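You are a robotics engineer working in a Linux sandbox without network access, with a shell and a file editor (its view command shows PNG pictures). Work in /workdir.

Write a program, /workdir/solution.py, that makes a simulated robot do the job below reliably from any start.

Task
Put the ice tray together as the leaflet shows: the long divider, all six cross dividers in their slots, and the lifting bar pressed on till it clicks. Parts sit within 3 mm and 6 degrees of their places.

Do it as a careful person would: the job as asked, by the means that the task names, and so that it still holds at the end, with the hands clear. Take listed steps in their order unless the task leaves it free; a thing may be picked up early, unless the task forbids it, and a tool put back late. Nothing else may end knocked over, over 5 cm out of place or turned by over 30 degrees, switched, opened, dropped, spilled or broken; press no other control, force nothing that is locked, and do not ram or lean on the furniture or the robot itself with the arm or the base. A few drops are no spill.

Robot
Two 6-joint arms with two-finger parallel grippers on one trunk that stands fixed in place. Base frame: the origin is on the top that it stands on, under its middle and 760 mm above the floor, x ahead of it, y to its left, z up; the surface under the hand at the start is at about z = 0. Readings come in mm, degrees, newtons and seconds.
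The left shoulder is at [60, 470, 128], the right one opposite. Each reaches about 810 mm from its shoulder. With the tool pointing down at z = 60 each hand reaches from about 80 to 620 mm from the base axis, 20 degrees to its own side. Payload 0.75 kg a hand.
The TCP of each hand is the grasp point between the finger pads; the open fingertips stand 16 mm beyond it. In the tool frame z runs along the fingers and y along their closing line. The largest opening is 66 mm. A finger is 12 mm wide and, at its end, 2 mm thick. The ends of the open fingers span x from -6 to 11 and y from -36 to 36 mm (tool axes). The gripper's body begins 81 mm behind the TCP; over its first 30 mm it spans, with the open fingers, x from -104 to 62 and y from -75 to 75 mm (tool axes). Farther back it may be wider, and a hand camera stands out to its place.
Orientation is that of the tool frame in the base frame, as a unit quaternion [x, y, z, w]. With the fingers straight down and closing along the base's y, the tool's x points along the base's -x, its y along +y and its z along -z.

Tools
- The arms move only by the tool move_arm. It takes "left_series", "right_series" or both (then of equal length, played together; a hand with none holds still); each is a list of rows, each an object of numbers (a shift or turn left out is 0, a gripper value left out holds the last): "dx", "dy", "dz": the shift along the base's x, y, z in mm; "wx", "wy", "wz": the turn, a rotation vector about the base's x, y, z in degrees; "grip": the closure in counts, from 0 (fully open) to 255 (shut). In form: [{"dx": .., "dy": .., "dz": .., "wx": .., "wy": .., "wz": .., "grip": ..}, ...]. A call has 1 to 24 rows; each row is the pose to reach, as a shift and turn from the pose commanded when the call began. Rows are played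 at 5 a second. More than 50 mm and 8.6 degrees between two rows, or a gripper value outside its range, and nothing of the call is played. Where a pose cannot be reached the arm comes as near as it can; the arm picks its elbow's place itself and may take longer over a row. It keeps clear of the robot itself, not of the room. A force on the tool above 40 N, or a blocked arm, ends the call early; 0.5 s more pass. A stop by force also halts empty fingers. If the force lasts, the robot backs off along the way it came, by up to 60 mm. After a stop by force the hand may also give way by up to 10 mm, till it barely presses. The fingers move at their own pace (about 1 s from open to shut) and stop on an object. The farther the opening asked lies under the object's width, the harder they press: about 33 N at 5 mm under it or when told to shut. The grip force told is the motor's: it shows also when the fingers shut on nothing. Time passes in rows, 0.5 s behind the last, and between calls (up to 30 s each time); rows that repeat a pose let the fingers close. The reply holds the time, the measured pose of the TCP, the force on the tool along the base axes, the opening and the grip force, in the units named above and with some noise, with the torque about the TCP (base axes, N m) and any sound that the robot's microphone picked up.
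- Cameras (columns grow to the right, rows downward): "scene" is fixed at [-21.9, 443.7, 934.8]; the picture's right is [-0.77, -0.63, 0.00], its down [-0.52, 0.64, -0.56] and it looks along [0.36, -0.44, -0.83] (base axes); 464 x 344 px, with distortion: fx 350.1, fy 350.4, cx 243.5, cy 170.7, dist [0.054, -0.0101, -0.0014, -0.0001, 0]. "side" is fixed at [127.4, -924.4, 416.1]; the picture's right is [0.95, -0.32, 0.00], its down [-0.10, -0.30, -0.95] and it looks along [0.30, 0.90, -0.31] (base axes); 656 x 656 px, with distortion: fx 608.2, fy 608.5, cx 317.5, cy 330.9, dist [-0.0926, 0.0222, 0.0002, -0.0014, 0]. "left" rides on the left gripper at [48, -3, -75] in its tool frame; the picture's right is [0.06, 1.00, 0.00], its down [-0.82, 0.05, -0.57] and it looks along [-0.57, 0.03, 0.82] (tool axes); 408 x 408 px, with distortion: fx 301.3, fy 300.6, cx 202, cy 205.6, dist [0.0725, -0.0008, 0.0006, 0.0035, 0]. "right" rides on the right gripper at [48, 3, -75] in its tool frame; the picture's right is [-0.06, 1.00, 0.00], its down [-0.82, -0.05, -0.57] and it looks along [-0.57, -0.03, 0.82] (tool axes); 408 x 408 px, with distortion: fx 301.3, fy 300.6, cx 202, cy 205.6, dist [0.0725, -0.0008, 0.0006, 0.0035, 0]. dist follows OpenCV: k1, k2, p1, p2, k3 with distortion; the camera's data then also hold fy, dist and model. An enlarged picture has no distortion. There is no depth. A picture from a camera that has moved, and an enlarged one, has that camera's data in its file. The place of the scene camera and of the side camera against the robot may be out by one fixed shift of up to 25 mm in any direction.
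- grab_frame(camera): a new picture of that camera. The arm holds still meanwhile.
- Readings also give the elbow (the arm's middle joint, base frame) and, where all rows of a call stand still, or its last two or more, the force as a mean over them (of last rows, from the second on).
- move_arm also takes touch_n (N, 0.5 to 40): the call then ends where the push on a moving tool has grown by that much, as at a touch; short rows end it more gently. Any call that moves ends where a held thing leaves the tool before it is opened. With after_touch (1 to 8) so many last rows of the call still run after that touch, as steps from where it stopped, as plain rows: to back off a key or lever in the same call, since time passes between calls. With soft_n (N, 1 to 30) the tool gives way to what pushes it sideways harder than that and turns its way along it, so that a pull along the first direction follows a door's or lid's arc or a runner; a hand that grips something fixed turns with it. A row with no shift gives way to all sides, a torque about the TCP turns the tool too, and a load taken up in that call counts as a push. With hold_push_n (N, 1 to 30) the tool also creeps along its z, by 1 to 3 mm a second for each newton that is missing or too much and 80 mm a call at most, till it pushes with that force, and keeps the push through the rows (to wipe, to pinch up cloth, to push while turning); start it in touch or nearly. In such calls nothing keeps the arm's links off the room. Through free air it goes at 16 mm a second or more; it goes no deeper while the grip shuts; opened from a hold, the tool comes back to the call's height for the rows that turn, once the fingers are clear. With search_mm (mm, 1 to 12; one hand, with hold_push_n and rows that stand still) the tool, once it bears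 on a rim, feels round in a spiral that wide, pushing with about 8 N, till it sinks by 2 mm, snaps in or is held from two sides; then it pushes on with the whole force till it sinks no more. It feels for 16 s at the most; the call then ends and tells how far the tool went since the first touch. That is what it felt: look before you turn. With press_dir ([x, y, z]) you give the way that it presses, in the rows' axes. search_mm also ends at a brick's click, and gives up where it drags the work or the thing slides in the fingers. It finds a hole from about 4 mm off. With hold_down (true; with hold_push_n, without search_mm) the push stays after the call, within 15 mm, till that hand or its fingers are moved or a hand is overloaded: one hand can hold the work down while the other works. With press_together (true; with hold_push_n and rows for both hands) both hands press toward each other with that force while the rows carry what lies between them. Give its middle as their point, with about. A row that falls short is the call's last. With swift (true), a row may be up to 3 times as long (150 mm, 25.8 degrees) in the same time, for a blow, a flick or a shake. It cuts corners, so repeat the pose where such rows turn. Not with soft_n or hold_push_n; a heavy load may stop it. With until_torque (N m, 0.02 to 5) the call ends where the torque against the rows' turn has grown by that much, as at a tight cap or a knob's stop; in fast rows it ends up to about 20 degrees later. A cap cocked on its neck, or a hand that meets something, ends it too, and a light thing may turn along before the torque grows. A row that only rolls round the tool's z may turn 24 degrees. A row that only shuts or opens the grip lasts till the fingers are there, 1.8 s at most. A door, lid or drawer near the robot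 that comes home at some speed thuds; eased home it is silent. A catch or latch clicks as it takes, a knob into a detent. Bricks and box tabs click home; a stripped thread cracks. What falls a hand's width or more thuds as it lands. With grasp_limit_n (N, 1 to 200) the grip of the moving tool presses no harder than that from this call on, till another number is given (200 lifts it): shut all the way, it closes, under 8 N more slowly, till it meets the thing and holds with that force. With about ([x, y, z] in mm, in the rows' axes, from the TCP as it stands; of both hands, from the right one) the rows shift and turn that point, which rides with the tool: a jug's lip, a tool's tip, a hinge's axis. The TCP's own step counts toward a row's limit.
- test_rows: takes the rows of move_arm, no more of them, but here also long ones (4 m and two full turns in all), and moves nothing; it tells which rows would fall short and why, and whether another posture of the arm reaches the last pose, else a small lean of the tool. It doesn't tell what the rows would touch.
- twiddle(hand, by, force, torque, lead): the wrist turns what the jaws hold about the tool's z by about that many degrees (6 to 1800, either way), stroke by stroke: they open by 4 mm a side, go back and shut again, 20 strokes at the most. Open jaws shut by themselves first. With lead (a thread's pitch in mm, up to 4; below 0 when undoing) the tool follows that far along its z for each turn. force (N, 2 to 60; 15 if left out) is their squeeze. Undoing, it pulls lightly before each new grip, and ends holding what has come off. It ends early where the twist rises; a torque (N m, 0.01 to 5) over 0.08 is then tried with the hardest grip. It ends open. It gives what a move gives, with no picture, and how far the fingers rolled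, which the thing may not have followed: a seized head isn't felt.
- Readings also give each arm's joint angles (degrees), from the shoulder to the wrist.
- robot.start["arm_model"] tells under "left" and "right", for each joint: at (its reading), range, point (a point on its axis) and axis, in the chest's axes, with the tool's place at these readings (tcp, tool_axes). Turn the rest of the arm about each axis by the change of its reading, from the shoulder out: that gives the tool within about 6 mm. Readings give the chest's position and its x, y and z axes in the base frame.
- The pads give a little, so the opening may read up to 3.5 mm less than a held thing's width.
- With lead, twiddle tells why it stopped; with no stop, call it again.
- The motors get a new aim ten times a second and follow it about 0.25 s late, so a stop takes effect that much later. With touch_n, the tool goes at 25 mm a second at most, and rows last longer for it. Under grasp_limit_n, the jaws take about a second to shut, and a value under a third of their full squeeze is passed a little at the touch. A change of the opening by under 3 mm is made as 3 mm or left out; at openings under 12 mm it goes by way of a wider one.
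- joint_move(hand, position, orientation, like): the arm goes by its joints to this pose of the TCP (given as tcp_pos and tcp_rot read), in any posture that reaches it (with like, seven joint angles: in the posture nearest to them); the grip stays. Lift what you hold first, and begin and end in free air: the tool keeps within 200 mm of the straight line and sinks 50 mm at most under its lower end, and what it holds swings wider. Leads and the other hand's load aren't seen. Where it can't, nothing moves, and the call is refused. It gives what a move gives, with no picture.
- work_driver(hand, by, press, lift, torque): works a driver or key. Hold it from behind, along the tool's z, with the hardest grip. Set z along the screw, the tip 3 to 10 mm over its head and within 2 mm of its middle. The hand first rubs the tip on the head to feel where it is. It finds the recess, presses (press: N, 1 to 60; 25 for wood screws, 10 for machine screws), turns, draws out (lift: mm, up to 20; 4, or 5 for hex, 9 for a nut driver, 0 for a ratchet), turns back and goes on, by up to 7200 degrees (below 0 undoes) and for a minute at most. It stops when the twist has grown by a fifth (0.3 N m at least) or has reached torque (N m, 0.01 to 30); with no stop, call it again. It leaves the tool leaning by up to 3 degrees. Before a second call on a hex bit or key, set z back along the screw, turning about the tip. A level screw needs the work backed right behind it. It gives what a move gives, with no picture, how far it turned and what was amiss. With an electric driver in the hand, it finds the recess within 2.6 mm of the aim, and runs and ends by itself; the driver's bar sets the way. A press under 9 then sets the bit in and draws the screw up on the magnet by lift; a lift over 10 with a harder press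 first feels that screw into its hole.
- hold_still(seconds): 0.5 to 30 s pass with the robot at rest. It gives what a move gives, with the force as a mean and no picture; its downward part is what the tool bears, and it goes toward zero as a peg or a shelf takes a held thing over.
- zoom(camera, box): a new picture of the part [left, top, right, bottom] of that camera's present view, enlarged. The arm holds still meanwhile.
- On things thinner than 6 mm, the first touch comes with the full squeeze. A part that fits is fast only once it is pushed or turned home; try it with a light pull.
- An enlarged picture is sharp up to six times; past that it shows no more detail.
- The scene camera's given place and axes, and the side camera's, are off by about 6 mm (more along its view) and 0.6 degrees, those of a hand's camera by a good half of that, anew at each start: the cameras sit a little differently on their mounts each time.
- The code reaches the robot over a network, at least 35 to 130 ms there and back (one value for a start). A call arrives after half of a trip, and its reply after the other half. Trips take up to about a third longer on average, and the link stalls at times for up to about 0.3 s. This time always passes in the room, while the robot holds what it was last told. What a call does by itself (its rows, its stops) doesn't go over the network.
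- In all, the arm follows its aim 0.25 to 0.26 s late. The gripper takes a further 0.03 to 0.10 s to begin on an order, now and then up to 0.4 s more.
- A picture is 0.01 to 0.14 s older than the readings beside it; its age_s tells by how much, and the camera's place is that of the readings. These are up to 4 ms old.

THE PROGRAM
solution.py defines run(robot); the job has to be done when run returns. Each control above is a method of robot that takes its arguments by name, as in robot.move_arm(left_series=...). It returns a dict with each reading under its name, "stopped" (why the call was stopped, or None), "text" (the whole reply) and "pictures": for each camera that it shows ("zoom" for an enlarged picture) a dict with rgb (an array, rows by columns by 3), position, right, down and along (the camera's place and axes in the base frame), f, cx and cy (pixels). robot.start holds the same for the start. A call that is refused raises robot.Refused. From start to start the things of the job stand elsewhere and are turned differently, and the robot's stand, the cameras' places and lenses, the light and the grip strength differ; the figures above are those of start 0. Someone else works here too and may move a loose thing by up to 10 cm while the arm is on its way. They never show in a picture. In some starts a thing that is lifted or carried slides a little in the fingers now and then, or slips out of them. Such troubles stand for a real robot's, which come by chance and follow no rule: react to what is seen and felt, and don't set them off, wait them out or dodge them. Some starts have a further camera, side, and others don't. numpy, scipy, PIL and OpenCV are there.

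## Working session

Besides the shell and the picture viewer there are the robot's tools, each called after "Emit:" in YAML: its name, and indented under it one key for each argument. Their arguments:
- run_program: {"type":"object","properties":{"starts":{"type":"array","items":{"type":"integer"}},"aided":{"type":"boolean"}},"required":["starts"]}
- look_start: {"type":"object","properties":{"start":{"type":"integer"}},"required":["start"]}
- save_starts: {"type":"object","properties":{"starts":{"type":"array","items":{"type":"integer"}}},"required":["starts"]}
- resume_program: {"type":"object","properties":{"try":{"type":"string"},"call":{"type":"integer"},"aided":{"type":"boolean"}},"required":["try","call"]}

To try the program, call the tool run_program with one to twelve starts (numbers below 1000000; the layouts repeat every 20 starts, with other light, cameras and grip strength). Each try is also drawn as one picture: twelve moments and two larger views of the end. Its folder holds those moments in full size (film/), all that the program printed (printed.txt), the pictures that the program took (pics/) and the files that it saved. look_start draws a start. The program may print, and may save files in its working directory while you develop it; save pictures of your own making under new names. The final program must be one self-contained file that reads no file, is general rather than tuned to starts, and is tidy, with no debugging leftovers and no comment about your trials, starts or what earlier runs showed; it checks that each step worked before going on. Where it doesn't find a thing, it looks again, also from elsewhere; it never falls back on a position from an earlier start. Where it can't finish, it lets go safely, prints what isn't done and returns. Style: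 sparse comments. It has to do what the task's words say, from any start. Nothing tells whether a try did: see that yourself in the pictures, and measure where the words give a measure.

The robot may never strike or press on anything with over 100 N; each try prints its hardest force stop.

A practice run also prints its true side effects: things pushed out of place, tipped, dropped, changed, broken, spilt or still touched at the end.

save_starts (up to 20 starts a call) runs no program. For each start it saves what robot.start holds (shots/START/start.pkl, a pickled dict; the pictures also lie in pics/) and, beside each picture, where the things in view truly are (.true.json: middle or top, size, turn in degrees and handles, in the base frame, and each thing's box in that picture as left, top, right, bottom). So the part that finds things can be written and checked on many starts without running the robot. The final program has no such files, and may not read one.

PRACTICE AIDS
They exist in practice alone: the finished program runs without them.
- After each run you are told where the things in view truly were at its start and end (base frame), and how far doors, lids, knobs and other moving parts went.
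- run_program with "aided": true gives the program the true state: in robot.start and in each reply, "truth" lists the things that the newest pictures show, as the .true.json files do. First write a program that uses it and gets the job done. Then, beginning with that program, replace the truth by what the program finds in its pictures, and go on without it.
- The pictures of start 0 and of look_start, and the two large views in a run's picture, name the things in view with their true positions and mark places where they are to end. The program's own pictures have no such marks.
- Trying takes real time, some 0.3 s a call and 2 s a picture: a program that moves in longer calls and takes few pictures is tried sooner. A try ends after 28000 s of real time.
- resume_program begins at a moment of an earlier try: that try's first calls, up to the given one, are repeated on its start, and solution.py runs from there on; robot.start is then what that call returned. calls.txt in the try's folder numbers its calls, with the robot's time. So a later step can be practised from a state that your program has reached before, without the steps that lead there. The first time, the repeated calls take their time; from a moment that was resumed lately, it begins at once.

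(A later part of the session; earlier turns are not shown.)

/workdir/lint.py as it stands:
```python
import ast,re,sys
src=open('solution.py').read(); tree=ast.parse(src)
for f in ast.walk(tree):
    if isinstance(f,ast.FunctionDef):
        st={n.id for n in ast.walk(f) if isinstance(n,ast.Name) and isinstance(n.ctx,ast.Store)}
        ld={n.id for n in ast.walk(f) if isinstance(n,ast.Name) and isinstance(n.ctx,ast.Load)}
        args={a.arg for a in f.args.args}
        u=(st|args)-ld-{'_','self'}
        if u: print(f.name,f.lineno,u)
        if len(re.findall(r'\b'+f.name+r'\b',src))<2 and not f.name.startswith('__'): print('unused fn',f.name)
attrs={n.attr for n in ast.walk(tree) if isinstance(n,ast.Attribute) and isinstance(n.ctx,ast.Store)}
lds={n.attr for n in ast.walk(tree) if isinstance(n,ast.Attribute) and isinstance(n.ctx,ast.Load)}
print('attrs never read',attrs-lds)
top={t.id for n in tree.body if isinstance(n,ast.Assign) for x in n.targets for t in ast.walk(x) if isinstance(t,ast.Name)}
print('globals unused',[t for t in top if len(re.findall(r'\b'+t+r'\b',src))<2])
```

Emit:
run_program:
  starts: [187,183,179,201,203,218,219]

```text
start 187: the program ran to its end; ended at 692 s after 437 calls; force stops 0; side effects: none; picture: runs/049_start187/film.png
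truly, at the start (base frame, mm): ice tray middle [341.0, -30.0, 18.0], turned -37.0 degrees; long divider middle [330.0, -294.0, 31.0], turned -90.0 degrees; cross divider middle [283.0, 320.0, 34.0], turned 4.0 degrees; cross divider middle [286.0, 282.0, 34.0], turned 4.0 degrees; cross divider middle [289.0, 244.0, 34.0], turned 4.0 degrees; cross divider middle [292.0, 206.0, 34.0], turned 4.0 degrees; cross divider middle [295.0, 169.0, 34.0], turned 4.0 degrees; cross divider middle [298.0, 131.0, 34.0], turned 4.0 degrees; lifting bar middle [270.0, -294.0, 34.0], turned -90.0 degrees; divider rack middle [290.0, 225.0, 11.0], turned -86.0 degrees; drying board middle [300.0, -294.0, 11.0], turned -90.0 degrees; coffee mill crank middle [650.0, -14.0, 237.0], turned to 0.0 degrees (shut 0.0, open 360.0); nutcracker middle [527.0, 412.0, 29.0], turned -90.0 degrees; nutcracker lever middle [667.0, 412.0, 200.0], turned to 100.0 degrees (shut 0.0, open 100.0); crisper box middle [475.0, 556.0, 86.0], turned -90.0 degrees; ice tray leaflet middle [634.0, -319.0, 133.0], turned -82.0 degrees
truly, at the end (base frame, mm): ice tray middle [342.0, -31.0, 18.0], turned -35.0 degrees; long divider middle [343.0, -31.0, 25.0], turned -35.0 degrees; cross divider middle [273.0, 17.0, 28.0], turned 55.0 degrees; cross divider middle [301.0, -2.0, 28.0], turned 55.0 degrees; cross divider middle [329.0, -21.0, 28.0], turned -125.0 degrees; cross divider middle [357.0, -41.0, 28.0], turned -125.0 degrees; cross divider middle [385.0, -60.0, 28.0], turned -125.0 degrees; cross divider middle [413.0, -79.0, 28.0], turned -125.0 degrees; lifting bar middle [343.0, -31.0, 50.0], turned -35.0 degrees; divider rack middle [290.0, 223.0, 11.0], turned -86.0 degrees; drying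 board middle [300.0, -294.0, 11.0], turned -90.0 degrees; ice tray leaflet middle [634.0, -319.0, 133.0], turned -82.0 degrees; coffee mill crank middle [650.0, -14.0, 237.0], turned to 0.0 degrees (shut 0.0, open 360.0); nutcracker middle [527.0, 412.0, 29.0], turned -90.0 degrees; crisper box middle [475.0, 556.0, 86.0], turned -90.0 degrees; nutcracker lever middle [667.0, 412.0, 200.0], turned to 100.0 degrees (shut 0.0, open 100.0)
truly, parts that move: coffee mill crank turns from 0 (shut) to 360 (open) degrees: 0 at the start, 0 to 0 on the way, 0 at the end; nutcracker lever turns from 0 (shut) to 100 (open) degrees: 100 at the start, 100 to 100 on the way, 100 at the end
The ice tray is assembled.

start 183: the program ran to its end; ended at 666 s after 469 calls; force stops 0; side effects: none; picture: runs/049_start183/film.png
truly, at the start (base frame, mm): ice tray middle [341.0, -41.0, 18.0], turned 3.0 degrees; long divider middle [333.0, -313.0, 31.0], turned -88.0 degrees; cross divider middle [306.0, 335.0, 34.0], turned 2.0 degrees; cross divider middle [307.0, 297.0, 34.0], turned 2.0 degrees; cross divider middle [309.0, 259.0, 34.0], turned 2.0 degrees; cross divider middle [310.0, 222.0, 34.0], turned 2.0 degrees; cross divider middle [311.0, 184.0, 34.0], turned 2.0 degrees; cross divider middle [312.0, 146.0, 34.0], turned 2.0 degrees; lifting bar middle [231.0, -361.0, 12.0], turned 92.0 degrees; divider rack middle [309.0, 240.0, 11.0], turned -88.0 degrees; coffee mill crank middle [650.0, -14.0, 237.0], turned to 0.0 degrees (shut 0.0, open 360.0); drying board middle [303.0, -314.0, 11.0], turned -88.0 degrees; ice tray leaflet middle [646.0, -271.0, 133.0], turned -85.0 degrees; nutcracker middle [527.0, 412.0, 29.0], turned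 -90.0 degrees; nutcracker lever middle [667.0, 412.0, 200.0], turned to 100.0 degrees (shut 0.0, open 100.0)
truly, at the end (base frame, mm): ice tray middle [342.0, -36.0, 18.0], turned 4.0 degrees; long divider middle [342.0, -36.0, 25.0], turned -176.0 degrees; cross divider middle [427.0, -30.0, 28.0], turned 94.0 degrees; cross divider middle [393.0, -33.0, 28.0], turned 94.0 degrees; cross divider middle [359.0, -35.0, 28.0], turned -86.0 degrees; cross divider middle [325.0, -37.0, 28.0], turned -86.0 degrees; cross divider middle [291.0, -40.0, 28.0], turned -86.0 degrees; cross divider middle [257.0, -42.0, 28.0], turned -86.0 degrees; lifting bar middle [342.0, -36.0, 50.0], turned -176.0 degrees; drying board middle [303.0, -314.0, 11.0], turned -88.0 degrees; divider rack middle [309.0, 236.0, 11.0], turned -88.0 degrees; ice tray leaflet middle [646.0, -271.0, 133.0], turned -85.0 degrees; folded blue t-shirt middle [266.0, -376.0, -195.0], turned -91.0 degrees
truly, parts that move: coffee mill crank turns from 0 (shut) to 360 (open) degrees: 0 at the start, 0 to 0 on the way, 0 at the end; nutcracker lever turns from 0 (shut) to 100 (open) degrees: 100 at the start, 100 to 100 on the way, 100 at the end
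The ice tray is assembled.

start 179: the program ran to its end; ended at 711 s after 453 calls; force stops 0; side effects: none; picture: runs/049_start179/film.png
truly, at the start (base frame, mm): ice tray middle [291.0, -47.0, 18.0], turned 17.0 degrees; long divider middle [288.0, -310.0, 31.0], turned -90.0 degrees; cross divider middle [236.0, 325.0, 34.0], turned 7.0 degrees; cross divider middle [241.0, 287.0, 34.0], turned 7.0 degrees; cross divider middle [245.0, 249.0, 34.0], turned 7.0 degrees; cross divider middle [250.0, 212.0, 34.0], turned 7.0 degrees; cross divider middle [254.0, 174.0, 34.0], turned 7.0 degrees; cross divider middle [259.0, 136.0, 34.0], turned 7.0 degrees; lifting bar middle [188.0, -371.0, 12.0], turned -90.0 degrees; divider rack middle [247.0, 230.0, 11.0], turned -83.0 degrees; coffee mill crank middle [600.0, -14.0, 237.0], turned to 0.0 degrees (shut 0.0, open 360.0); drying board middle [258.0, -310.0, 11.0], turned -90.0 degrees; ice tray leaflet middle [583.0, -310.0, 133.0], turned -82.0 degrees; nutcracker lever middle [617.0, 412.0, 200.0], turned to 100.0 degrees (shut 0.0, open 100.0); nutcracker middle [477.0, 412.0, 29.0], turned -90.0 degrees
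truly, at the end (base frame, mm): ice tray middle [286.0, -34.0, 18.0], turned 17.0 degrees; long divider middle [286.0, -34.0, 25.0], turned -163.0 degrees; cross divider middle [367.0, -9.0, 28.0], turned 107.0 degrees; cross divider middle [335.0, -19.0, 28.0], turned 107.0 degrees; cross divider middle [302.0, -29.0, 28.0], turned 107.0 degrees; cross divider middle [270.0, -39.0, 28.0], turned -73.0 degrees; cross divider middle [237.0, -49.0, 28.0], turned -73.0 degrees; cross divider middle [205.0, -59.0, 28.0], turned -73.0 degrees; lifting bar middle [286.0, -34.0, 50.0], turned -163.0 degrees; drying board middle [256.0, -310.0, 11.0], turned -90.0 degrees; divider rack middle [248.0, 231.0, 11.0], turned -83.0 degrees; ice tray leaflet middle [583.0, -310.0, 133.0], turned -82.0 degrees
truly, parts that move: coffee mill crank turns from 0 (shut) to 360 (open) degrees: 0 at the start, 0 to 0 on the way, 0 at the end; nutcracker lever turns from 0 (shut) to 100 (open) degrees: 100 at the start, 100 to 100 on the way, 100 at the end
The ice tray is assembled.

start 201: the program ran to its end; ended at 669 s after 452 calls; force stops 0; side effects: none; picture: runs/049_start201/film.png
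truly, at the start (base frame, mm): ice tray middle [270.0, -20.0, 18.0], turned -97.0 degrees; long divider middle [338.0, -310.0, 31.0], turned -90.0 degrees; cross divider middle [308.0, 355.0, 34.0], turned 0.0 degrees; cross divider middle [308.0, 317.0, 34.0], turned 0.0 degrees; cross divider middle [308.0, 279.0, 34.0], turned 0.0 degrees; cross divider middle [308.0, 241.0, 34.0], turned 0.0 degrees; cross divider middle [308.0, 203.0, 34.0], turned 0.0 degrees; cross divider middle [308.0, 165.0, 34.0], turned 0.0 degrees; lifting bar middle [232.0, -356.0, 11.0], turned 90.0 degrees; coffee mill crank middle [650.0, -14.0, 237.0], turned to 0.0 degrees (shut 0.0, open 360.0); divider rack middle [308.0, 260.0, 11.0], turned -90.0 degrees; drying board middle [308.0, -310.0, 11.0], turned -90.0 degrees; ice tray leaflet middle [632.0, -336.0, 133.0], turned -96.0 degrees
truly, at the end (base frame, mm): ice tray middle [269.0, -21.0, 18.0], turned -98.0 degrees; long divider middle [269.0, -22.0, 25.0], turned -98.0 degrees; cross divider middle [281.0, 63.0, 28.0], turned 172.0 degrees; cross divider middle [277.0, 29.0, 28.0], turned 172.0 degrees; cross divider middle [272.0, -5.0, 28.0], turned -8.0 degrees; cross divider middle [267.0, -38.0, 28.0], turned -8.0 degrees; cross divider middle [262.0, -72.0, 28.0], turned -8.0 degrees; cross divider middle [258.0, -106.0, 28.0], turned -8.0 degrees; lifting bar middle [269.0, -22.0, 50.0], turned -98.0 degrees; divider rack middle [308.0, 258.0, 11.0], turned -90.0 degrees; drying board middle [309.0, -310.0, 11.0], turned -90.0 degrees
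truly, parts that move: coffee mill crank turns from 0 (shut) to 360 (open) degrees: 0 at the start, 0 to 0 on the way, 0 at the end; nutcracker lever turns from 0 (shut) to 100 (open) degrees: 100 at the start, 100 to 100 on the way, 100 at the end
The ice tray is assembled.

start 203: the program ran to its end; ended at 665 s after 463 calls; force stops 0; side effects: none; picture: runs/049_start203/film.png
truly, at the start (base frame, mm): ice tray middle [341.0, -41.0, 18.0], turned 3.0 degrees; long divider middle [333.0, -313.0, 31.0], turned -88.0 degrees; cross divider middle [306.0, 335.0, 34.0], turned 2.0 degrees; cross divider middle [307.0, 298.0, 34.0], turned 2.0 degrees; cross divider middle [309.0, 260.0, 34.0], turned 2.0 degrees; cross divider middle [310.0, 222.0, 34.0], turned 2.0 degrees; cross divider middle [311.0, 184.0, 34.0], turned 2.0 degrees; cross divider middle [312.0, 146.0, 34.0], turned 2.0 degrees; lifting bar middle [231.0, -361.0, 12.0], turned 92.0 degrees; divider rack middle [309.0, 241.0, 11.0], turned -88.0 degrees; drying board middle [303.0, -314.0, 11.0], turned -88.0 degrees; coffee mill crank middle [650.0, -14.0, 237.0], turned to 0.0 degrees (shut 0.0, open 360.0); nutcracker middle [527.0, 412.0, 29.0], turned -90.0 degrees; nutcracker lever middle [667.0, 412.0, 200.0], turned to 100.0 degrees (shut 0.0, open 100.0); crisper box middle [475.0, 556.0, 86.0], turned -90.0 degrees; ice tray leaflet middle [646.0, -271.0, 133.0], turned -85.0 degrees
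truly, at the end (base frame, mm): ice tray middle [335.0, -34.0, 18.0], turned 4.0 degrees; long divider middle [336.0, -34.0, 25.0], turned -176.0 degrees; cross divider middle [421.0, -28.0, 28.0], turned 94.0 degrees; cross divider middle [387.0, -30.0, 28.0], turned 94.0 degrees; cross divider middle [353.0, -33.0, 28.0], turned -86.0 degrees; cross divider middle [318.0, -35.0, 28.0], turned -87.0 degrees; cross divider middle [284.0, -37.0, 28.0], turned -86.0 degrees; cross divider middle [251.0, -39.0, 28.0], turned -86.0 degrees; lifting bar middle [336.0, -34.0, 50.0], turned -176.0 degrees; drying board middle [303.0, -314.0, 11.0], turned -88.0 degrees; divider rack middle [309.0, 241.0, 11.0], turned -88.0 degrees
truly, parts that move: coffee mill crank turns from 0 (shut) to 360 (open) degrees: 0 at the start, 0 to 0 on the way, 0 at the end; nutcracker lever turns from 0 (shut) to 100 (open) degrees: 100 at the start, 100 to 100 on the way, 100 at the end
The ice tray is assembled.

start 218: the program ran to its end; ended at 763 s after 532 calls; force stops 0; side effects: none; picture: runs/049_start218/film.png
truly, at the start (base frame, mm): ice tray middle [316.0, 0.0, 18.0], turned -90.0 degrees; long divider middle [331.0, -293.0, 31.0], turned -90.0 degrees; cross divider middle [308.0, 355.0, 34.0], turned 0.0 degrees; cross divider middle [308.0, 317.0, 34.0], turned 0.0 degrees; cross divider middle [308.0, 279.0, 34.0], turned 0.0 degrees; cross divider middle [308.0, 241.0, 34.0], turned 0.0 degrees; cross divider middle [308.0, 203.0, 34.0], turned 0.0 degrees; cross divider middle [308.0, 165.0, 34.0], turned 0.0 degrees; lifting bar middle [224.0, -285.0, 12.0], turned -95.0 degrees; coffee mill crank middle [650.0, -14.0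, 237.0], turned to 0.0 degrees (shut 0.0, open 360.0); drying board middle [301.0, -293.0, 11.0], turned -90.0 degrees; divider rack middle [308.0, 260.0, 11.0], turned -90.0 degrees; ice tray leaflet middle [664.0, -276.0, 133.0], turned -89.0 degrees; nutcracker lever middle [667.0, 412.0, 200.0], turned to 100.0 degrees (shut 0.0, open 100.0); crisper box middle [475.0, 556.0, 86.0], turned -90.0 degrees
truly, at the end (base frame, mm): ice tray middle [324.0, -4.0, 18.0], turned -91.0 degrees; long divider middle [324.0, -5.0, 25.0], turned 89.0 degrees; cross divider middle [326.0, 81.0, 28.0], turned 179.0 degrees; cross divider middle [325.0, 47.0, 28.0], turned 179.0 degrees; cross divider middle [324.0, 13.0, 28.0], turned -1.0 degrees; cross divider middle [324.0, -21.0, 28.0], turned -1.0 degrees; cross divider middle [323.0, -56.0, 28.0], turned -1.0 degrees; cross divider middle [323.0, -90.0, 28.0], turned -1.0 degrees; lifting bar middle [324.0, -5.0, 50.0], turned -91.0 degrees; divider rack middle [309.0, 252.0, 11.0], turned -89.0 degrees; drying board middle [300.0, -293.0, 11.0], turned -90.0 degrees
truly, parts that move: coffee mill crank turns from 0 (shut) to 360 (open) degrees: 0 at the start, 0 to 0 on the way, 0 at the end; nutcracker lever turns from 0 (shut) to 100 (open) degrees: 100 at the start, 100 to 100 on the way, 100 at the end
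Trying again: the part slipped out of the right hand.
The ice tray is assembled.

start 219: the program ran to its end; ended at 744 s after 473 calls; force stops 0; side effects: none; picture: runs/049_start219/film.png
truly, at the start (base frame, mm): ice tray middle [291.0, -47.0, 18.0], turned 17.0 degrees; long divider middle [288.0, -310.0, 31.0], turned -90.0 degrees; cross divider middle [236.0, 325.0, 34.0], turned 7.0 degrees; cross divider middle [241.0, 287.0, 34.0], turned 7.0 degrees; cross divider middle [245.0, 249.0, 34.0], turned 7.0 degrees; cross divider middle [250.0, 212.0, 34.0], turned 7.0 degrees; cross divider middle [254.0, 174.0, 34.0], turned 7.0 degrees; cross divider middle [259.0, 136.0, 34.0], turned 7.0 degrees; lifting bar middle [188.0, -371.0, 12.0], turned -90.0 degrees; divider rack middle [247.0, 231.0, 11.0], turned -83.0 degrees; coffee mill crank middle [600.0, -14.0, 237.0], turned to 0.0 degrees (shut 0.0, open 360.0); drying board middle [258.0, -310.0, 11.0], turned -90.0 degrees; ice tray leaflet middle [583.0, -310.0, 133.0], turned -82.0 degrees; nutcracker lever middle [617.0, 412.0, 200.0], turned to 100.0 degrees (shut 0.0, open 100.0); nutcracker middle [477.0, 412.0, 29.0], turned -90.0 degrees
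truly, at the end (base frame, mm): ice tray middle [285.0, -36.0, 18.0], turned 17.0 degrees; long divider middle [285.0, -37.0, 25.0], turned -163.0 degrees; cross divider middle [367.0, -12.0, 28.0], turned 107.0 degrees; cross divider middle [334.0, -22.0, 28.0], turned 106.0 degrees; cross divider middle [301.0, -32.0, 28.0], turned 107.0 degrees; cross divider middle [269.0, -41.0, 28.0], turned -73.0 degrees; cross divider middle [236.0, -51.0, 28.0], turned -73.0 degrees; cross divider middle [203.0, -61.0, 28.0], turned -73.0 degrees; lifting bar middle [285.0, -37.0, 50.0], turned -163.0 degrees; drying board middle [258.0, -310.0, 11.0], turned -90.0 degrees; divider rack middle [248.0, 229.0, 11.0], turned -83.0 degrees; ice tray leaflet middle [583.0, -310.0, 133.0], turned -82.0 degrees; folded white t-shirt middle [221.0, -370.0, -174.0], turned -89.0 degrees; folded blue t-shirt middle [216.0, -376.0, -195.0], turned -91.0 degrees
truly, parts that move: coffee mill crank turns from 0 (shut) to 360 (open) degrees: 0 at the start, 0 to 0 on the way, 0 at the end; nutcracker lever turns from 0 (shut) to 100 (open) degrees: 100 at the start, 100 to 100 on the way, 100 at the end
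Trying again: the lifting bar caught on its way in.
The ice tray is assembled.
```

```bash
cd /workdir; for d in runs/049_start*; do echo "== $d"; grep -v '^\[.*\] m[0-9]' $d/log.txt | grep -E -A1 "sink 0|TROUBLE" | cut -c1-140;  grep -E "sink [246]" $d/log.txt | cut -c1-100 | head -3; done; grep -v '^\[.*\] m[0-9]' runs/049_start219/log.txt | grep -B9 -A16 TROUBLE | cut -c1-150
```

```text
== runs/049_start179
[362 563.9] sink 0 [ 0.9  0.7 -0.4] [-0.2  0.   1.9]
[362 563.9] at grasp [ 0.9  0.7 -0.4  0.   0.2  0.1]
[359 560.6] sink 6 [ 0.3  0.3 -6.8] [-0.3  0.4  2.8]
[360 561.7] sink 4 [-0.5 -0.8 -3.9] [-0.7 -0.1  2. ]
[361 562.8] sink 2 [-0.7  0.6 -2.2] [-0.9 -1.3  1.1]
== runs/049_start183
[375 528.5] sink 0 [-0.1 -0.2 -0.6] [-2.1 -0.8  9.5]
[375 528.5] at grasp [-0.1 -0.2 -0.6 -0.2  0.2  0.1]
[372 525.5] sink 6 [-0.8  0.2 -5.2] [-0.5  0.6  1.8]
[373 526.5] sink 4 [-1.1 -0.7 -4.8] [0.1 2.4 0.9]
[374 527.5] sink 2 [-0.  -0.3 -1.6] [-0.2  0.6  1.3]
== runs/049_start187
== runs/049_start201
[357 525.9] sink 0 [-0.8 -0.4  0.1] [-0.3 -0.7  1.8]
[357 525.9] at grasp [-0.8 -0.4  0.1  0.1  0.   0.3]
[354 522.9] sink 6 [-0.1  0.5 -5.8] [-0.2  1.   1.1]
[355 523.9] sink 4 [ 0.9  0.1 -3.4] [-1.1 -0.8  1.3]
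[356 524.9] sink 2 [-0.1 -0.2 -1.1] [-2.  -1.9  1.6]
== runs/049_start203
[369 518.9] sink 0 [-0.7  0.1 -0.2] [-0.2  0.4  0.7]
[369 518.9] at grasp [-0.7  0.1 -0.2 -0.  -0.1  0.1]
[366 515.9] sink 6 [-1.9 -0.4 -7.5] [-1.1 -1.1  1.2]
[367 516.9] sink 4 [-0.7 -0.  -4.4] [0.2 1.5 1.6]
[368 517.9] sink 2 [-0.5  1.1 -1.7] [-0.9 -2.   1.4]
== runs/049_start218
[ 69 107.5] TROUBLE the part slipped out of the right hand
[ 69 107.5] > withdraw
--
[432 614.6] sink 0 [0.4 0.3 0.4] [ 0.3 -0.2  0.9]
[432 614.6] at grasp [ 0.4  0.3  0.4 -0.3  0.1 -0.1]
[429 611.6] sink 6 [-0.6 -0.3 -6.6] [-0.9 -1.6  0.8]
[430 612.6] sink 4 [-0.6  0.6 -4.6] [-0.4  0.3  2.2]
[431 613.6] sink 2 [-0.5 -0.5 -1.5] [-0.3  0.3  2. ]
== runs/049_start219
[358 549.4] sink 0 [-0.4  0.5  0.1] [ 0.6 -1.6  0.1]
[358 549.4] at grasp [-0.4  0.5  0.1 -0.1  0.  -0.4]
--
[406 620.0] TROUBLE the lifting bar caught on its way in
[406 620.0] > withdraw
[355 546.2] sink 6 [ 0.1  1.  -6.2] [-0.4  1.   1.6]
[356 547.2] sink 4 [-0.6  0.5 -3.6] [-0.7 -1.   1.8]
[357 548.3] sink 2 [ 0.5  0.1 -1.1] [-0.8  0.6  2.4]
[379 577.5] at grasp [-1.8 -0.2 -0.4  0.1  0.   0.1]
[381 579.8] gap 11.0 12.0
[386 588.2] in hand [-0.3 -0.1  0.5 -0.5 -0.3  0.3]
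[386 588.2] > insert lifting bar
[390 593.4] error [ 1.1  0.7 36.9  0.4  0.9  0.9] [-2.8 -0.2  2.8 -1.   0.1  0.4]
[395 599.9] error [-1.7 -1.8 25.8 -1.4  0.3  0.2] [-4.7 -1.   2.9 -2.2  0.5  0.6]
[399 606.3] error [-2.  -0.5 26.6  0.1  0.2  0.2] [-5.9 -1.1  3.4 -2.   0.6  0.6]
[403 611.6] error [-0.2 -0.1 26.  -0.   0.1 -0.1] [-5.4 -1.2  3.4 -2.1  0.4  0.6]
[406 620.0] error [ 0.3  0.8 12.7  3.9 -0.3 -0.4] [-3.7  0.8  2.   1.8 -0.1 -0.1]
[406 620.0] TROUBLE the lifting bar caught on its way in
[406 620.0] > withdraw
[409 632.9] > recover 
[410 632.9] > insert lifting bar
[414 637.3] error [ 1.  -0.9 41.3 -1.   0.1  0.2] [-3.3  0.6  2.8  0.8  0.  -0. ]
[422 647.4] error [ 0.1  0.3 22.9 -0.3  0.3  0.4] [-3.7  0.4  2.1  0.5  0.2  0. ]
[425 655.5] error [-1.8 -1.2 13.3  0.2 -0.   0.1] [-4.1  0.4  2.4  0.9  0.1 -0. ]
[428 663.9] error [-0.3  0.3  0.1  0.1 -0.1  0. ] [-5.1  0.5  1.4  1.  -0.1 -0.1]
[431 669.3] error [-0.1  0.5 -0.1  0.2 -0.6  0.2] [-5.4  0.5  1.2  1.1 -0.7  0. ]
[431 669.3] > press left
[432 673.9] press 10 [ 0.2 -0.7 12.7] 1.4 
[433 674.9] press 15 [-1.   2.2 14.8] 1.4 
[434 676.0] FORCE left [-2.5  1.5 18.2] [278.8 -18.1  63.7]
[434 676.0] press 20 [-2.5  1.5 18.2] 1.4 
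[435 677.0] FORCE left [-1.7  3.5 17.8] [279.  -18.6  63.5]
[435 677.0] press 25 [-1.7  3.5 17.8] 1.6 
[436 678.0] FORCE left [-1.7  4.6 22.9] [279.5 -20.2  63.2]
```

```bash
cd /workdir && ls && ls src old && wc -l src/*.py && cat build.py
```

```text
__pycache__
big.py
build.py
dev.py
exp
lay.py
lay2.py
lint.py
m.py
mont.py
mz.py
old
pics
runs
shots
solution.py
src
start0
t1.py
t10.py
t11.py
t12.py
t13.py
t14.py
t2.py
t20.py
t21.py
t22.py
t23.py
t24.py
t25.py
t26.py
t27.py
t3.py
t4.py
t5.py
t6.py
t7.py
t8.py
t9.py
old:
col.py
dev.py
f_board.py
f_fing.py
f_fing2.py
f_rack.py
f_tray.py
fitshape.py
kin1.py
kin2.py
solution_final_a.py
solution_final_b.py
src_016
src_024
src_025
src_029
src_032
src_036
src_041
src_044
src_v0
t1.py

src:
a_geom.py
b_shape.py
c_vision.py
d_belief.py
e_arm.py
f_scene.py
g_job.py
z_debug.py
   84 src/a_geom.py
  179 src/b_shape.py
  314 src/c_vision.py
   79 src/d_belief.py
  310 src/e_arm.py
  333 src/f_scene.py
  552 src/g_job.py
  223 src/z_debug.py
 2074 total
import sys,glob
mode=sys.argv[1] if len(sys.argv)>1 else 'debug'
parts=[open(f).read().rstrip('\n')+'\n' for f in sorted(glob.glob('/workdir/src/[a-y]_*.py'))]
s='\n\n'.join(parts)
if mode!='final':
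    s+="\nINJECT = %r"%(sys.argv[2] if len(sys.argv)>2 else None)+"\nPICS = %s\nTRACE = %r\n"%(mode=='debug',['survey','pick','insert','hand_over','press','find','locate','recover','set_down','slide_tray','release','review','withdraw','press_on_top'])+open('/workdir/src/z_debug.py').read()
else:
    s=''.join(l for l in s.splitlines(True) if not l.strip().startswith('log('))
open('/workdir/solution.py','w').write(s)
compile(s,'solution.py','exec'); print(len(s.splitlines()),'lines')
```

```bash
cd /workdir && python3 build.py final && python3 lint.py; awk 'length>125' solution.py | wc -l; wc solution.py; sed -n 1,420p solution.py
```

```text
1839 lines
attrs never read set()
globals unused []
0
 1839 10591 87435 solution.py
"""Assembles the ice tray: long divider, six cross dividers, lifting bar.

One hand carries a part while the other hand's camera watches. Edge models of
the parts are fitted to the pictures, and the carrying hand is steered by that.
Units: mm, degrees, newtons.
"""
import itertools

import cv2
import numpy as np
from scipy.spatial.transform import Rotation

X, Y, Z = np.eye(3)
DOWN = np.diag([-1.0, 1.0, -1.0])
RAD = np.pi / 180


# ---------------------------------------------------------------- poses

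def rot(vector):
    return cv2.Rodrigues(np.asarray(vector, float) * RAD)[0]


def rotvec(R):
    return Rotation.from_matrix(R).as_rotvec(degrees=True)


def pose(p=(0, 0, 0), R=None):
    T = np.eye(4)
    T[:3, 3] = p
    if R is not None:
        T[:3, :3] = R
    return T


def inv(T):
    return pose(-T[:3, :3].T @ T[:3, 3], T[:3, :3].T)


def twist(v):
    return pose(v[:3], rot(v[3:]))


def untwist(T):
    return np.r_[T[:3, 3], rotvec(T[:3, :3])]


def adjoint(T):
    """Carries a small twist from the frame T into the frame that T is given in."""
    R = T[:3, :3]
    return np.block([[R, RAD * np.cross(T[:3, 3], R.T).T], [np.zeros((3, 3)), R]])


def apply(T, points):
    return np.asarray(points, float) @ T[:3, :3].T + T[:3, 3]


def flat(x, y, yaw, z=0.0):
    return pose((x, y, z), rot(Z * yaw))


def raised(T, height):
    return pose(Z * height) @ T


def back(T, distance):
    return T @ pose(-Z * distance)


def heading(v):
    return np.degrees(np.arctan2(v[1], v[0]))


def wrap(angle, period=360.0):
    return (angle + period / 2) % period - period / 2


def unit(v):
    return v / np.maximum(np.linalg.norm(v, axis=-1, keepdims=True), 1e-9)


norm = np.linalg.norm


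# ---------------------------------------------------------------- shapes

PALE, BLUE, RED, WOOD, ANY = range(5)


class Shape:
    """Edges to look for, convex solids that hide them, and points on the faces."""

    def __init__(self):
        self.edges, self.solids, self.skin = [], [], []

    def edge(self, a, b, colour, radius=0.0, out=(0, 0, 0), cone=-1.0):
        """A rounded edge shows as an outline only where that faces within cone of out."""
        for side in (1, -1) if radius else (0,):
            self.edges.append(np.r_[a, b, radius * side, out, cone, colour])

    def slab(self, x0, x1, low, high, y0, y1, T):
        """A solid between x0 and x1 under the line high and over the line low."""
        planes = [(-1, 0, 0, x0), (1, 0, 0, -x1), (0, -1, 0, y0), (0, 1, 0, -y1)]
        for (z0, z1), sign in ((low, -1), (high, 1)):
            slope = (z1 - z0) / (x1 - x0)
            planes.append(sign * np.array([-slope, 0, 1, slope * x0 - z0]) / np.hypot(slope, 1))
        self.solids.append(np.array(planes, float) @ inv(T))

    def box(self, low, high, T=np.eye(4)):
        self.slab(low[0], high[0], (low[2],) * 2, (high[2],) * 2, low[1], high[1], T)

    def prism(self, outline, y0, y1, colour, T=np.eye(4), faces=(0, 1), skin=0.0):
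        """An outline in x and z, drawn out along y."""
        P = np.array(outline, float)
        sides = list(zip(P, np.roll(P, -1, 0)))
        for a, b in sides:
            for y in np.array([y0, y1])[list(faces)]:
                self.edge(apply(T, (a[0], y, a[1])), apply(T, (b[0], y, b[1])), colour)
            self.edge(apply(T, (a[0], y0, a[1])), apply(T, (a[0], y1, a[1])), colour)
        cuts = np.unique(P[:, 0].round(4))
        for x0, x1 in zip(cuts, cuts[1:]):
            lines = sorted((tuple(a[1] + (b[1] - a[1]) * (np.array([x0, x1]) - a[0]) / (b[0] - a[0]))
                            for a, b in sides if min(a[0], b[0]) < (x0 + x1) / 2 < max(a[0], b[0])), key=sum)
            for low, high in zip(lines[::2], lines[1::2]):
                self.slab(x0, x1, low, high, y0, y1, T)
        if skin:
            ring = P.astype(np.float32)
            for x in np.arange(P[:, 0].min() + 2, P[:, 0].max(), skin):
                for z in np.arange(P[:, 1].min() + 2, P[:, 1].max(), skin):
                    if cv2.pointPolygonTest(ring, (x, z), True) > 1.4:
                        self.skin += [(x, y0, z, colour, *-Y), (x, y1, z, colour, *Y)]

    def rounded_box(self, low, high, r, colour, T=np.eye(4)):
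        corner = np.array([low, high], float) + [[r], [-r]]
        for axis in range(3):
            j, k = (axis + 1) % 3, (axis + 2) % 3
            for m in (0, 1):
                for n in (0, 1):
                    ends, out = corner.copy(), np.zeros(3)
                    ends[:, j], ends[:, k] = corner[m, j], corner[n, k]
                    out[j], out[k] = 2 * m - 1, 2 * n - 1
                    self.edge(*apply(T, ends), colour, r, T[:3, :3] @ unit(out), 0.7)
        self.box(corner[0] - 0.65 * r, corner[1] + 0.65 * r, T)

    def frustum(self, tip, base, colour):
        """A solid between two rectangles, each given by its corners in order."""
        corners = np.vstack([tip, base])
        planes = []
        for face in [(0, 1, 2), (4, 5, 6)] + [(k, (k + 1) % 4, k + 4) for k in range(4)]:
            a, b, c = corners[list(face)]
            normal = unit(np.cross(b - a, c - a))
            normal *= np.sign(normal @ (a - corners.mean(0)))
            planes.append(np.r_[normal, -normal @ a])
        self.solids.append(planes)
        for k in range(4):
            self.edge(tip[k], tip[(k + 1) % 4], colour)
            self.edge(tip[k], base[k], colour)

    def done(self, spacing=1.5, favour=0.0):
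        """Spreads points along the edges; favour gives short edges more than their share."""
        self.edges, self.solids = np.array(self.edges).reshape(-1, 12), np.array(self.solids, np.float32)
        self.skin = np.array(self.skin).reshape(-1, 7)
        length = norm(self.edges[:, 3:6] - self.edges[:, :3], axis=1)
        share = (20 / np.maximum(length, 10)) ** favour * np.where(self.edges[:, 11] == ANY, 0.4, 1)
        counts = np.maximum((length / spacing * share).round().astype(int), 1)
        self.owner = np.repeat(np.arange(len(counts)), counts)
        along, edges = np.concatenate([[]] + [(np.arange(n) + 0.5) / n for n in counts]), self.edges[self.owner]
        self.points = edges[:, :3] + (edges[:, 3:6] - edges[:, :3]) * along[:, None]
        self.span = (length / counts)[self.owner]
        return self


def mirrored(half):
    return half + [(-x, z) for x, z in half[::-1]]


def rectangle(x0, x1, y0, y1):
    return [(x0, y0), (x1, y0), (x1, y1), (x0, y1)]


# Each thing has its origin under its middle, x along its length and z up.
FLOOR = 4.0
SLOTS = (np.arange(6) - 2.5) * 34
RACK_SLOTS = (np.arange(6) - 2.5) * 38


def tray_shape():
    s = Shape()
    walls = [(121.8, 49.6, 44.15, 48.3, SLOTS), (49.6, 121.8, 115.1, 120.1, [0])] * 2
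    for k, (length, rim, front, wall, slots) in enumerate(walls):
        T = flat(0, 0, 90 * k)
        s.edge(*apply(T, [(5 - length, rim, 34.8), (length - 5, rim, 34.8)]), PALE, 1.2, Z, -0.1)
        s.box((-length, rim - 0.85, 0), (length, rim + 0.85, 35.6), T)
        for x in slots:
            for side in (1, -1):
                inner, outer = x + 1.75 * side, x + 5.1 * side
                rib = [(inner, FLOOR), (outer, FLOOR), (outer, 33.7), (inner, 28.4)]
                s.prism(rib, front, wall, PALE, T, faces=(0,))
                s.edge(*apply(T, [(outer, wall, 33.7), (inner, wall, 28.4)]), PALE)
    s.box((-121.8, -49.6, 0), (121.8, 49.6, FLOOR - 0.3))
    return s.done()


def long_shape():
    half = [(114.5, 0), (119.5, 5), (119.5, 42), (110.7, 42), (108.2, 37.3), (108.2, 34)]
    for x in SLOTS[:2:-1]:
        half += [(x + 3.5, 34), (x + 1.75, 30), (x + 1.75, 17), (x - 1.75, 17), (x - 1.75, 30), (x - 3.5, 34)]
    s = Shape()
    s.prism(mirrored(half), -1.5, 1.5, PALE, skin=6)
    return s.done()


def cross_shape():
    half = [(1.85, 17.2), (1.85, 4.5), (4, 0), (42.6, 0), (47.3, 4.8), (47.3, 44.5), (44.5, 47.7),
            (10.3, 47.7), (7.5, 42.7), (7.5, 26.7)]
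    s = Shape()
    s.prism(mirrored(half), -1.5, 1.5, BLUE, skin=5)
    return s.done()


def bar_shape():
    s = Shape()
    s.prism(mirrored([(1.7, 6), (1.7, 3.5), (3.7, 0), (6, 0), (6, 10.1)]), -108, 108, ANY, flat(0, 0, 90))
    s.box((-108, -6, 6), (108, 6, 10.1))
    s.rounded_box((-43.9, -6, 8), (43.9, 6, 36), 3, RED)
    for x in np.arange(-38, 39, 5):
        s.skin += [(x, 6 * k, z, RED, *Y * k) for k in (1, -1) for z in (15, 20, 26, 32)] + [(x, 0, 36, RED, *Z)]
    return s.done(1.2, 0.55)


def rack_shape():
    s = Shape()
    s.rounded_box((-120, -60, 0), (120, 60, 10), 1.9, WOOD)
    for x in RACK_SLOTS:
        for x0 in (x + 2, x - 7.8):
            s.prism(rectangle(x0, x0 + 5.8, 10, 21.2), -44.6, 44.6, WOOD)
    return s.done(2.5)


def board_shape():
    s = Shape()
    s.rounded_box((-130, -60, 0), (130, 60, 10), 1.9, WOOD)
    for y0 in (31.9, 22.2):
        s.prism(rectangle(-90, 90, 10, 21.2), y0, y0 + 5.9, WOOD)
    s.prism(rectangle(-72, 72, 10, 21.6), -31.4, -28.6, WOOD)
    return s.done(2.5)


def finger_shape(side):
    s = Shape()
    tip = np.c_[rectangle(-1.8, 8.2, 0.33 * side, 1.8 * side), [16] * 4]
    base = np.c_[rectangle(-13.8, 21.35, 1.66 * side, 20 * side), [-40] * 4]
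    s.frustum(tip, base, ANY)
    s.box((-20, min(3 * side, 28 * side), -81), (27, max(3 * side, 28 * side), -42))
    return s.done(0.4)


def palm_shape():
    s = Shape()
    s.box((-60, -75, -140), (62, 75, -88))
    return s.done()


# ---------------------------------------------------------------- pictures

class Node:
    """A frame that rides on its parent and may carry a shape."""
    depth_error = 0.0  # how much more than usual one picture may misjudge its distance

    def __init__(self, T=np.eye(4), parent=None, shape=None, name=""):
        self.T, self.parent, self.shape, self.name = np.array(T), parent, shape, name

    def world(self):
        return self.T if self.parent is None else self.parent.world() @ self.T

    def rides_on(self, node):
        return self is node or (self.parent is not None and self.parent.rides_on(node))

    def attach(self, parent):
        T = self.world()
        self.parent, self.T = parent, T if parent is None else inv(parent.world()) @ T

    def motion(self, frame):
        """How a nudge moves this node, as a twist of the given frame."""
        return adjoint(inv(frame) @ self.world())

    def nudge(self, step):
        self.T = self.T @ twist(step)


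def ramp(x, a, b):
    return np.clip((x - a) / (b - a), 0, 1)


def sample(image, uv):
    """Bilinear look-up at an array of pixel positions with shape (n, m, 2)."""
    uv = uv.astype(np.float32)
    return cv2.remap(image, uv[..., 0], uv[..., 1], cv2.INTER_LINEAR, borderMode=cv2.BORDER_REPLICATE)


def camera_pose(picture):
    u, _, vt = np.linalg.svd(np.array([picture[k] for k in ("right", "down", "along")], float).T)
    return pose(picture["position"], u @ vt)


class View:
    """An undistorted picture with its colour classes and edge maps."""
    BINS = 12

    def __init__(self, picture, camera):
        self.camera, self.rgb = camera, np.asarray(picture["rgb"])
        self.f, self.centre = picture["f"], np.array([picture["cx"], picture["cy"]]) - 0.5
        self.size = np.array(self.rgb.shape[1::-1])
        image = self.rgb.astype(np.float32)
        self.log = np.log(cv2.GaussianBlur(image, (0, 0), 0.7) + 15)
        r, g, b = cv2.split(np.log(cv2.GaussianBlur(image, (0, 0), 1.0) + 8))
        warm, cool = r - g, b - g
        blue = ramp(cool, -0.08, -0.01) * ramp(cool - warm, -0.04, 0.06)
        hue = (np.exp(warm) - 1) / np.maximum(np.exp(warm) - np.exp(cool), 1e-3)
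        shaded_red = ramp(warm, 0.66, 0.78) * ramp(hue, 0.54, 0.6)
        red = np.maximum(ramp(warm, 0.25, 0.4) * ramp(hue, 0.64, 0.76), shaded_red)
        wood = ramp(warm, 0.05, 0.14) * ramp(-cool, 0.1, 0.2) * (1 - red)
        lit = ramp(np.maximum(np.maximum(r, g), b), 3.7, 4.1)
        green = ramp(-warm, 0.0, 0.08) * (1 - blue)
        pale = (1 - green) * (1 - blue) * (1 - red) * (1 - 0.8 * ramp(warm - cool, 0.5, 0.7)) * lit
        self.colours = [pale, blue, red, wood, np.ones_like(lit)]
        self.near = [cv2.dilate(c, np.ones((5, 5), np.uint8)) for c in self.colours]
        self.near[RED] *= cv2.dilate(1 - red, np.ones((5, 5), np.uint8))
        self.clear, self._distances = np.ones(lit.shape, np.uint8), {}

    def eye(self):
        return self.camera.world()[:3, 3]

    def project(self, points):
        P = apply(inv(self.camera.world()), points)
        return P[..., :2] / np.maximum(P[..., 2:], 1.0) * self.f + self.centre, P[..., 2]

    def shows(self, uv, depth, margin=3):
        ij = np.clip(uv + 0.5, 0, self.size - 1).astype(int)
        inside = np.all((uv >= margin) & (uv < self.size - 1 - margin), axis=-1) & (depth > 15)
        return inside & (self.clear[ij[..., 1], ij[..., 0]] > 0)

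    def blank(self, points):
        """Leaves out what lies within the outline of these points."""
        uv, depth = self.project(points)
        if depth.min() > 5:
            cv2.fillConvexPoly(self.clear, cv2.convexHull(uv.round().astype(np.int32)), 0)
            self._distances = {}

    def blank_edges(self, sight):
        """Leaves out the edges that a known body accounts for."""
        for uv in sight.pixels()[0][sight.borne_out() > 0.5] if len(sight.P) else ():
            cv2.circle(self.clear, tuple(uv.round().astype(int)), 2, 0, -1)
        self._distances = {}

    def distances(self, colour):
        """Per direction, the distance to the nearest edge that borders on this colour."""
        if colour not in self._distances:
            smooth = cv2.GaussianBlur(self.log, (0, 0), 0.7)
            gx, gy = cv2.Sobel(smooth, -1, 1, 0) / 8, cv2.Sobel(smooth, -1, 0, 1) / 8
            xx, xy, yy = (gx * gx).sum(2), (gx * gy).sum(2), (gy * gy).sum(2)
            angle, size = 0.5 * np.arctan2(2 * xy, xx - yy), np.sqrt(xx + yy)
            grid = np.dstack(np.meshgrid(np.arange(self.size[0]), np.arange(self.size[1])))
            step = np.dstack([np.cos(angle), np.sin(angle)])
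            ridge = (size >= sample(size, grid + step)) & (size >= sample(size, grid - step))
            ridge &= (size > max(0.03, 3 * np.median(size))) & (self.near[colour] > 0.4) & (self.clear > 0)
            maps = []
            for k in range(self.BINS):
                own = ridge & (np.abs(wrap(angle - k * np.pi / self.BINS, np.pi)) < 0.27)
                maps.append(np.minimum(cv2.distanceTransform((~own).astype(np.uint8), cv2.DIST_L2, 3), 99))
            self._distances[colour] = np.array(maps)
        return self._distances[colour]

    def rectangles(self, image, patch, area, masks, count=3):
        """The likeliest level patches (length, width, height) of a map within area, as poses on the table."""
        pitch, (x0, x1, y0, y1), (*size, height) = 4.0, area, patch
        xs, ys = (np.arange(a - 160, b + 160, pitch) for a, b in ((x0, x1), (y0, y1)))
        points = np.dstack(np.meshgrid(xs, ys, [height], indexing="ij"))
        uv, depth = self.project(points)
        seen = self.shows(uv, depth)
        seen[seen] = ~hidden(self.eye(), 1.3 * points[seen] - 0.3 * self.eye(), masks)
        plan = (sample(image, uv) * 2 - 1) * seen
        reach = int(np.hypot(*size) / 2 / pitch) + 5
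        grid = np.dstack(np.mgrid[-reach:reach + 1, -reach:reach + 1]) * pitch
        yaws, scores = np.arange(0, 180, 5), []
        for yaw in yaws:
            out = (np.abs(grid @ rot(Z * yaw)[:2, :2]) - np.array(size) / 2).max(2)
            inside, ring = out < 0, (out > 2) & (out < 16)
            kernel = inside / inside.sum() - 0.8 * ring / ring.sum()
            scores.append(cv2.filter2D(plan.astype(np.float32), -1, kernel, borderType=cv2.BORDER_CONSTANT))
        scores = np.array(scores) * ((xs >= x0) & (xs <= x1))[:, None] * ((ys >= y0) & (ys <= y1))
        found = []
        for _ in range(count):
            k, i, j = np.unravel_index(scores.argmax(), scores.shape)
            if scores[k, i, j] < 0.3:
                break
            found.append(flat(xs[i], ys[j], yaws[k]))
            near = np.hypot(*np.meshgrid(xs - xs[i], ys - ys[j], indexing="ij")) < 25
            scores[(np.abs(wrap(yaws - yaws[k], 180)) < 25)[:, None, None] & near] = 0
        return found


def clearance(points, bodies):
    """About how far these points keep from the solids of the bodies."""
    gaps = [np.inf]
    for body in bodies:
        planes = body.shape.solids
        gaps.append((planes[..., :3] @ apply(inv(body.world()), points).T + planes[..., 3:]).max(1).min())
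    return min(gaps)


def hidden(eye, points, bodies):
    """Which points lie behind a solid of these bodies."""
    result = np.zeros(len(points), bool)
    for body in bodies if len(points) else ():
        back, planes = inv(body.world()), body.shape.solids
        c, P = apply(back, eye).astype(np.float32), apply(back, points).astype(np.float32)
        start = planes[..., :3] @ c + planes[..., 3] + 0.08
        rate = ((P - c) @ planes[..., :3].reshape(-1, 3).T).reshape(len(P), -1, 6)
        t = -start / np.where(np.abs(rate) < 1e-6, np.float32(1e-6), rate)
```

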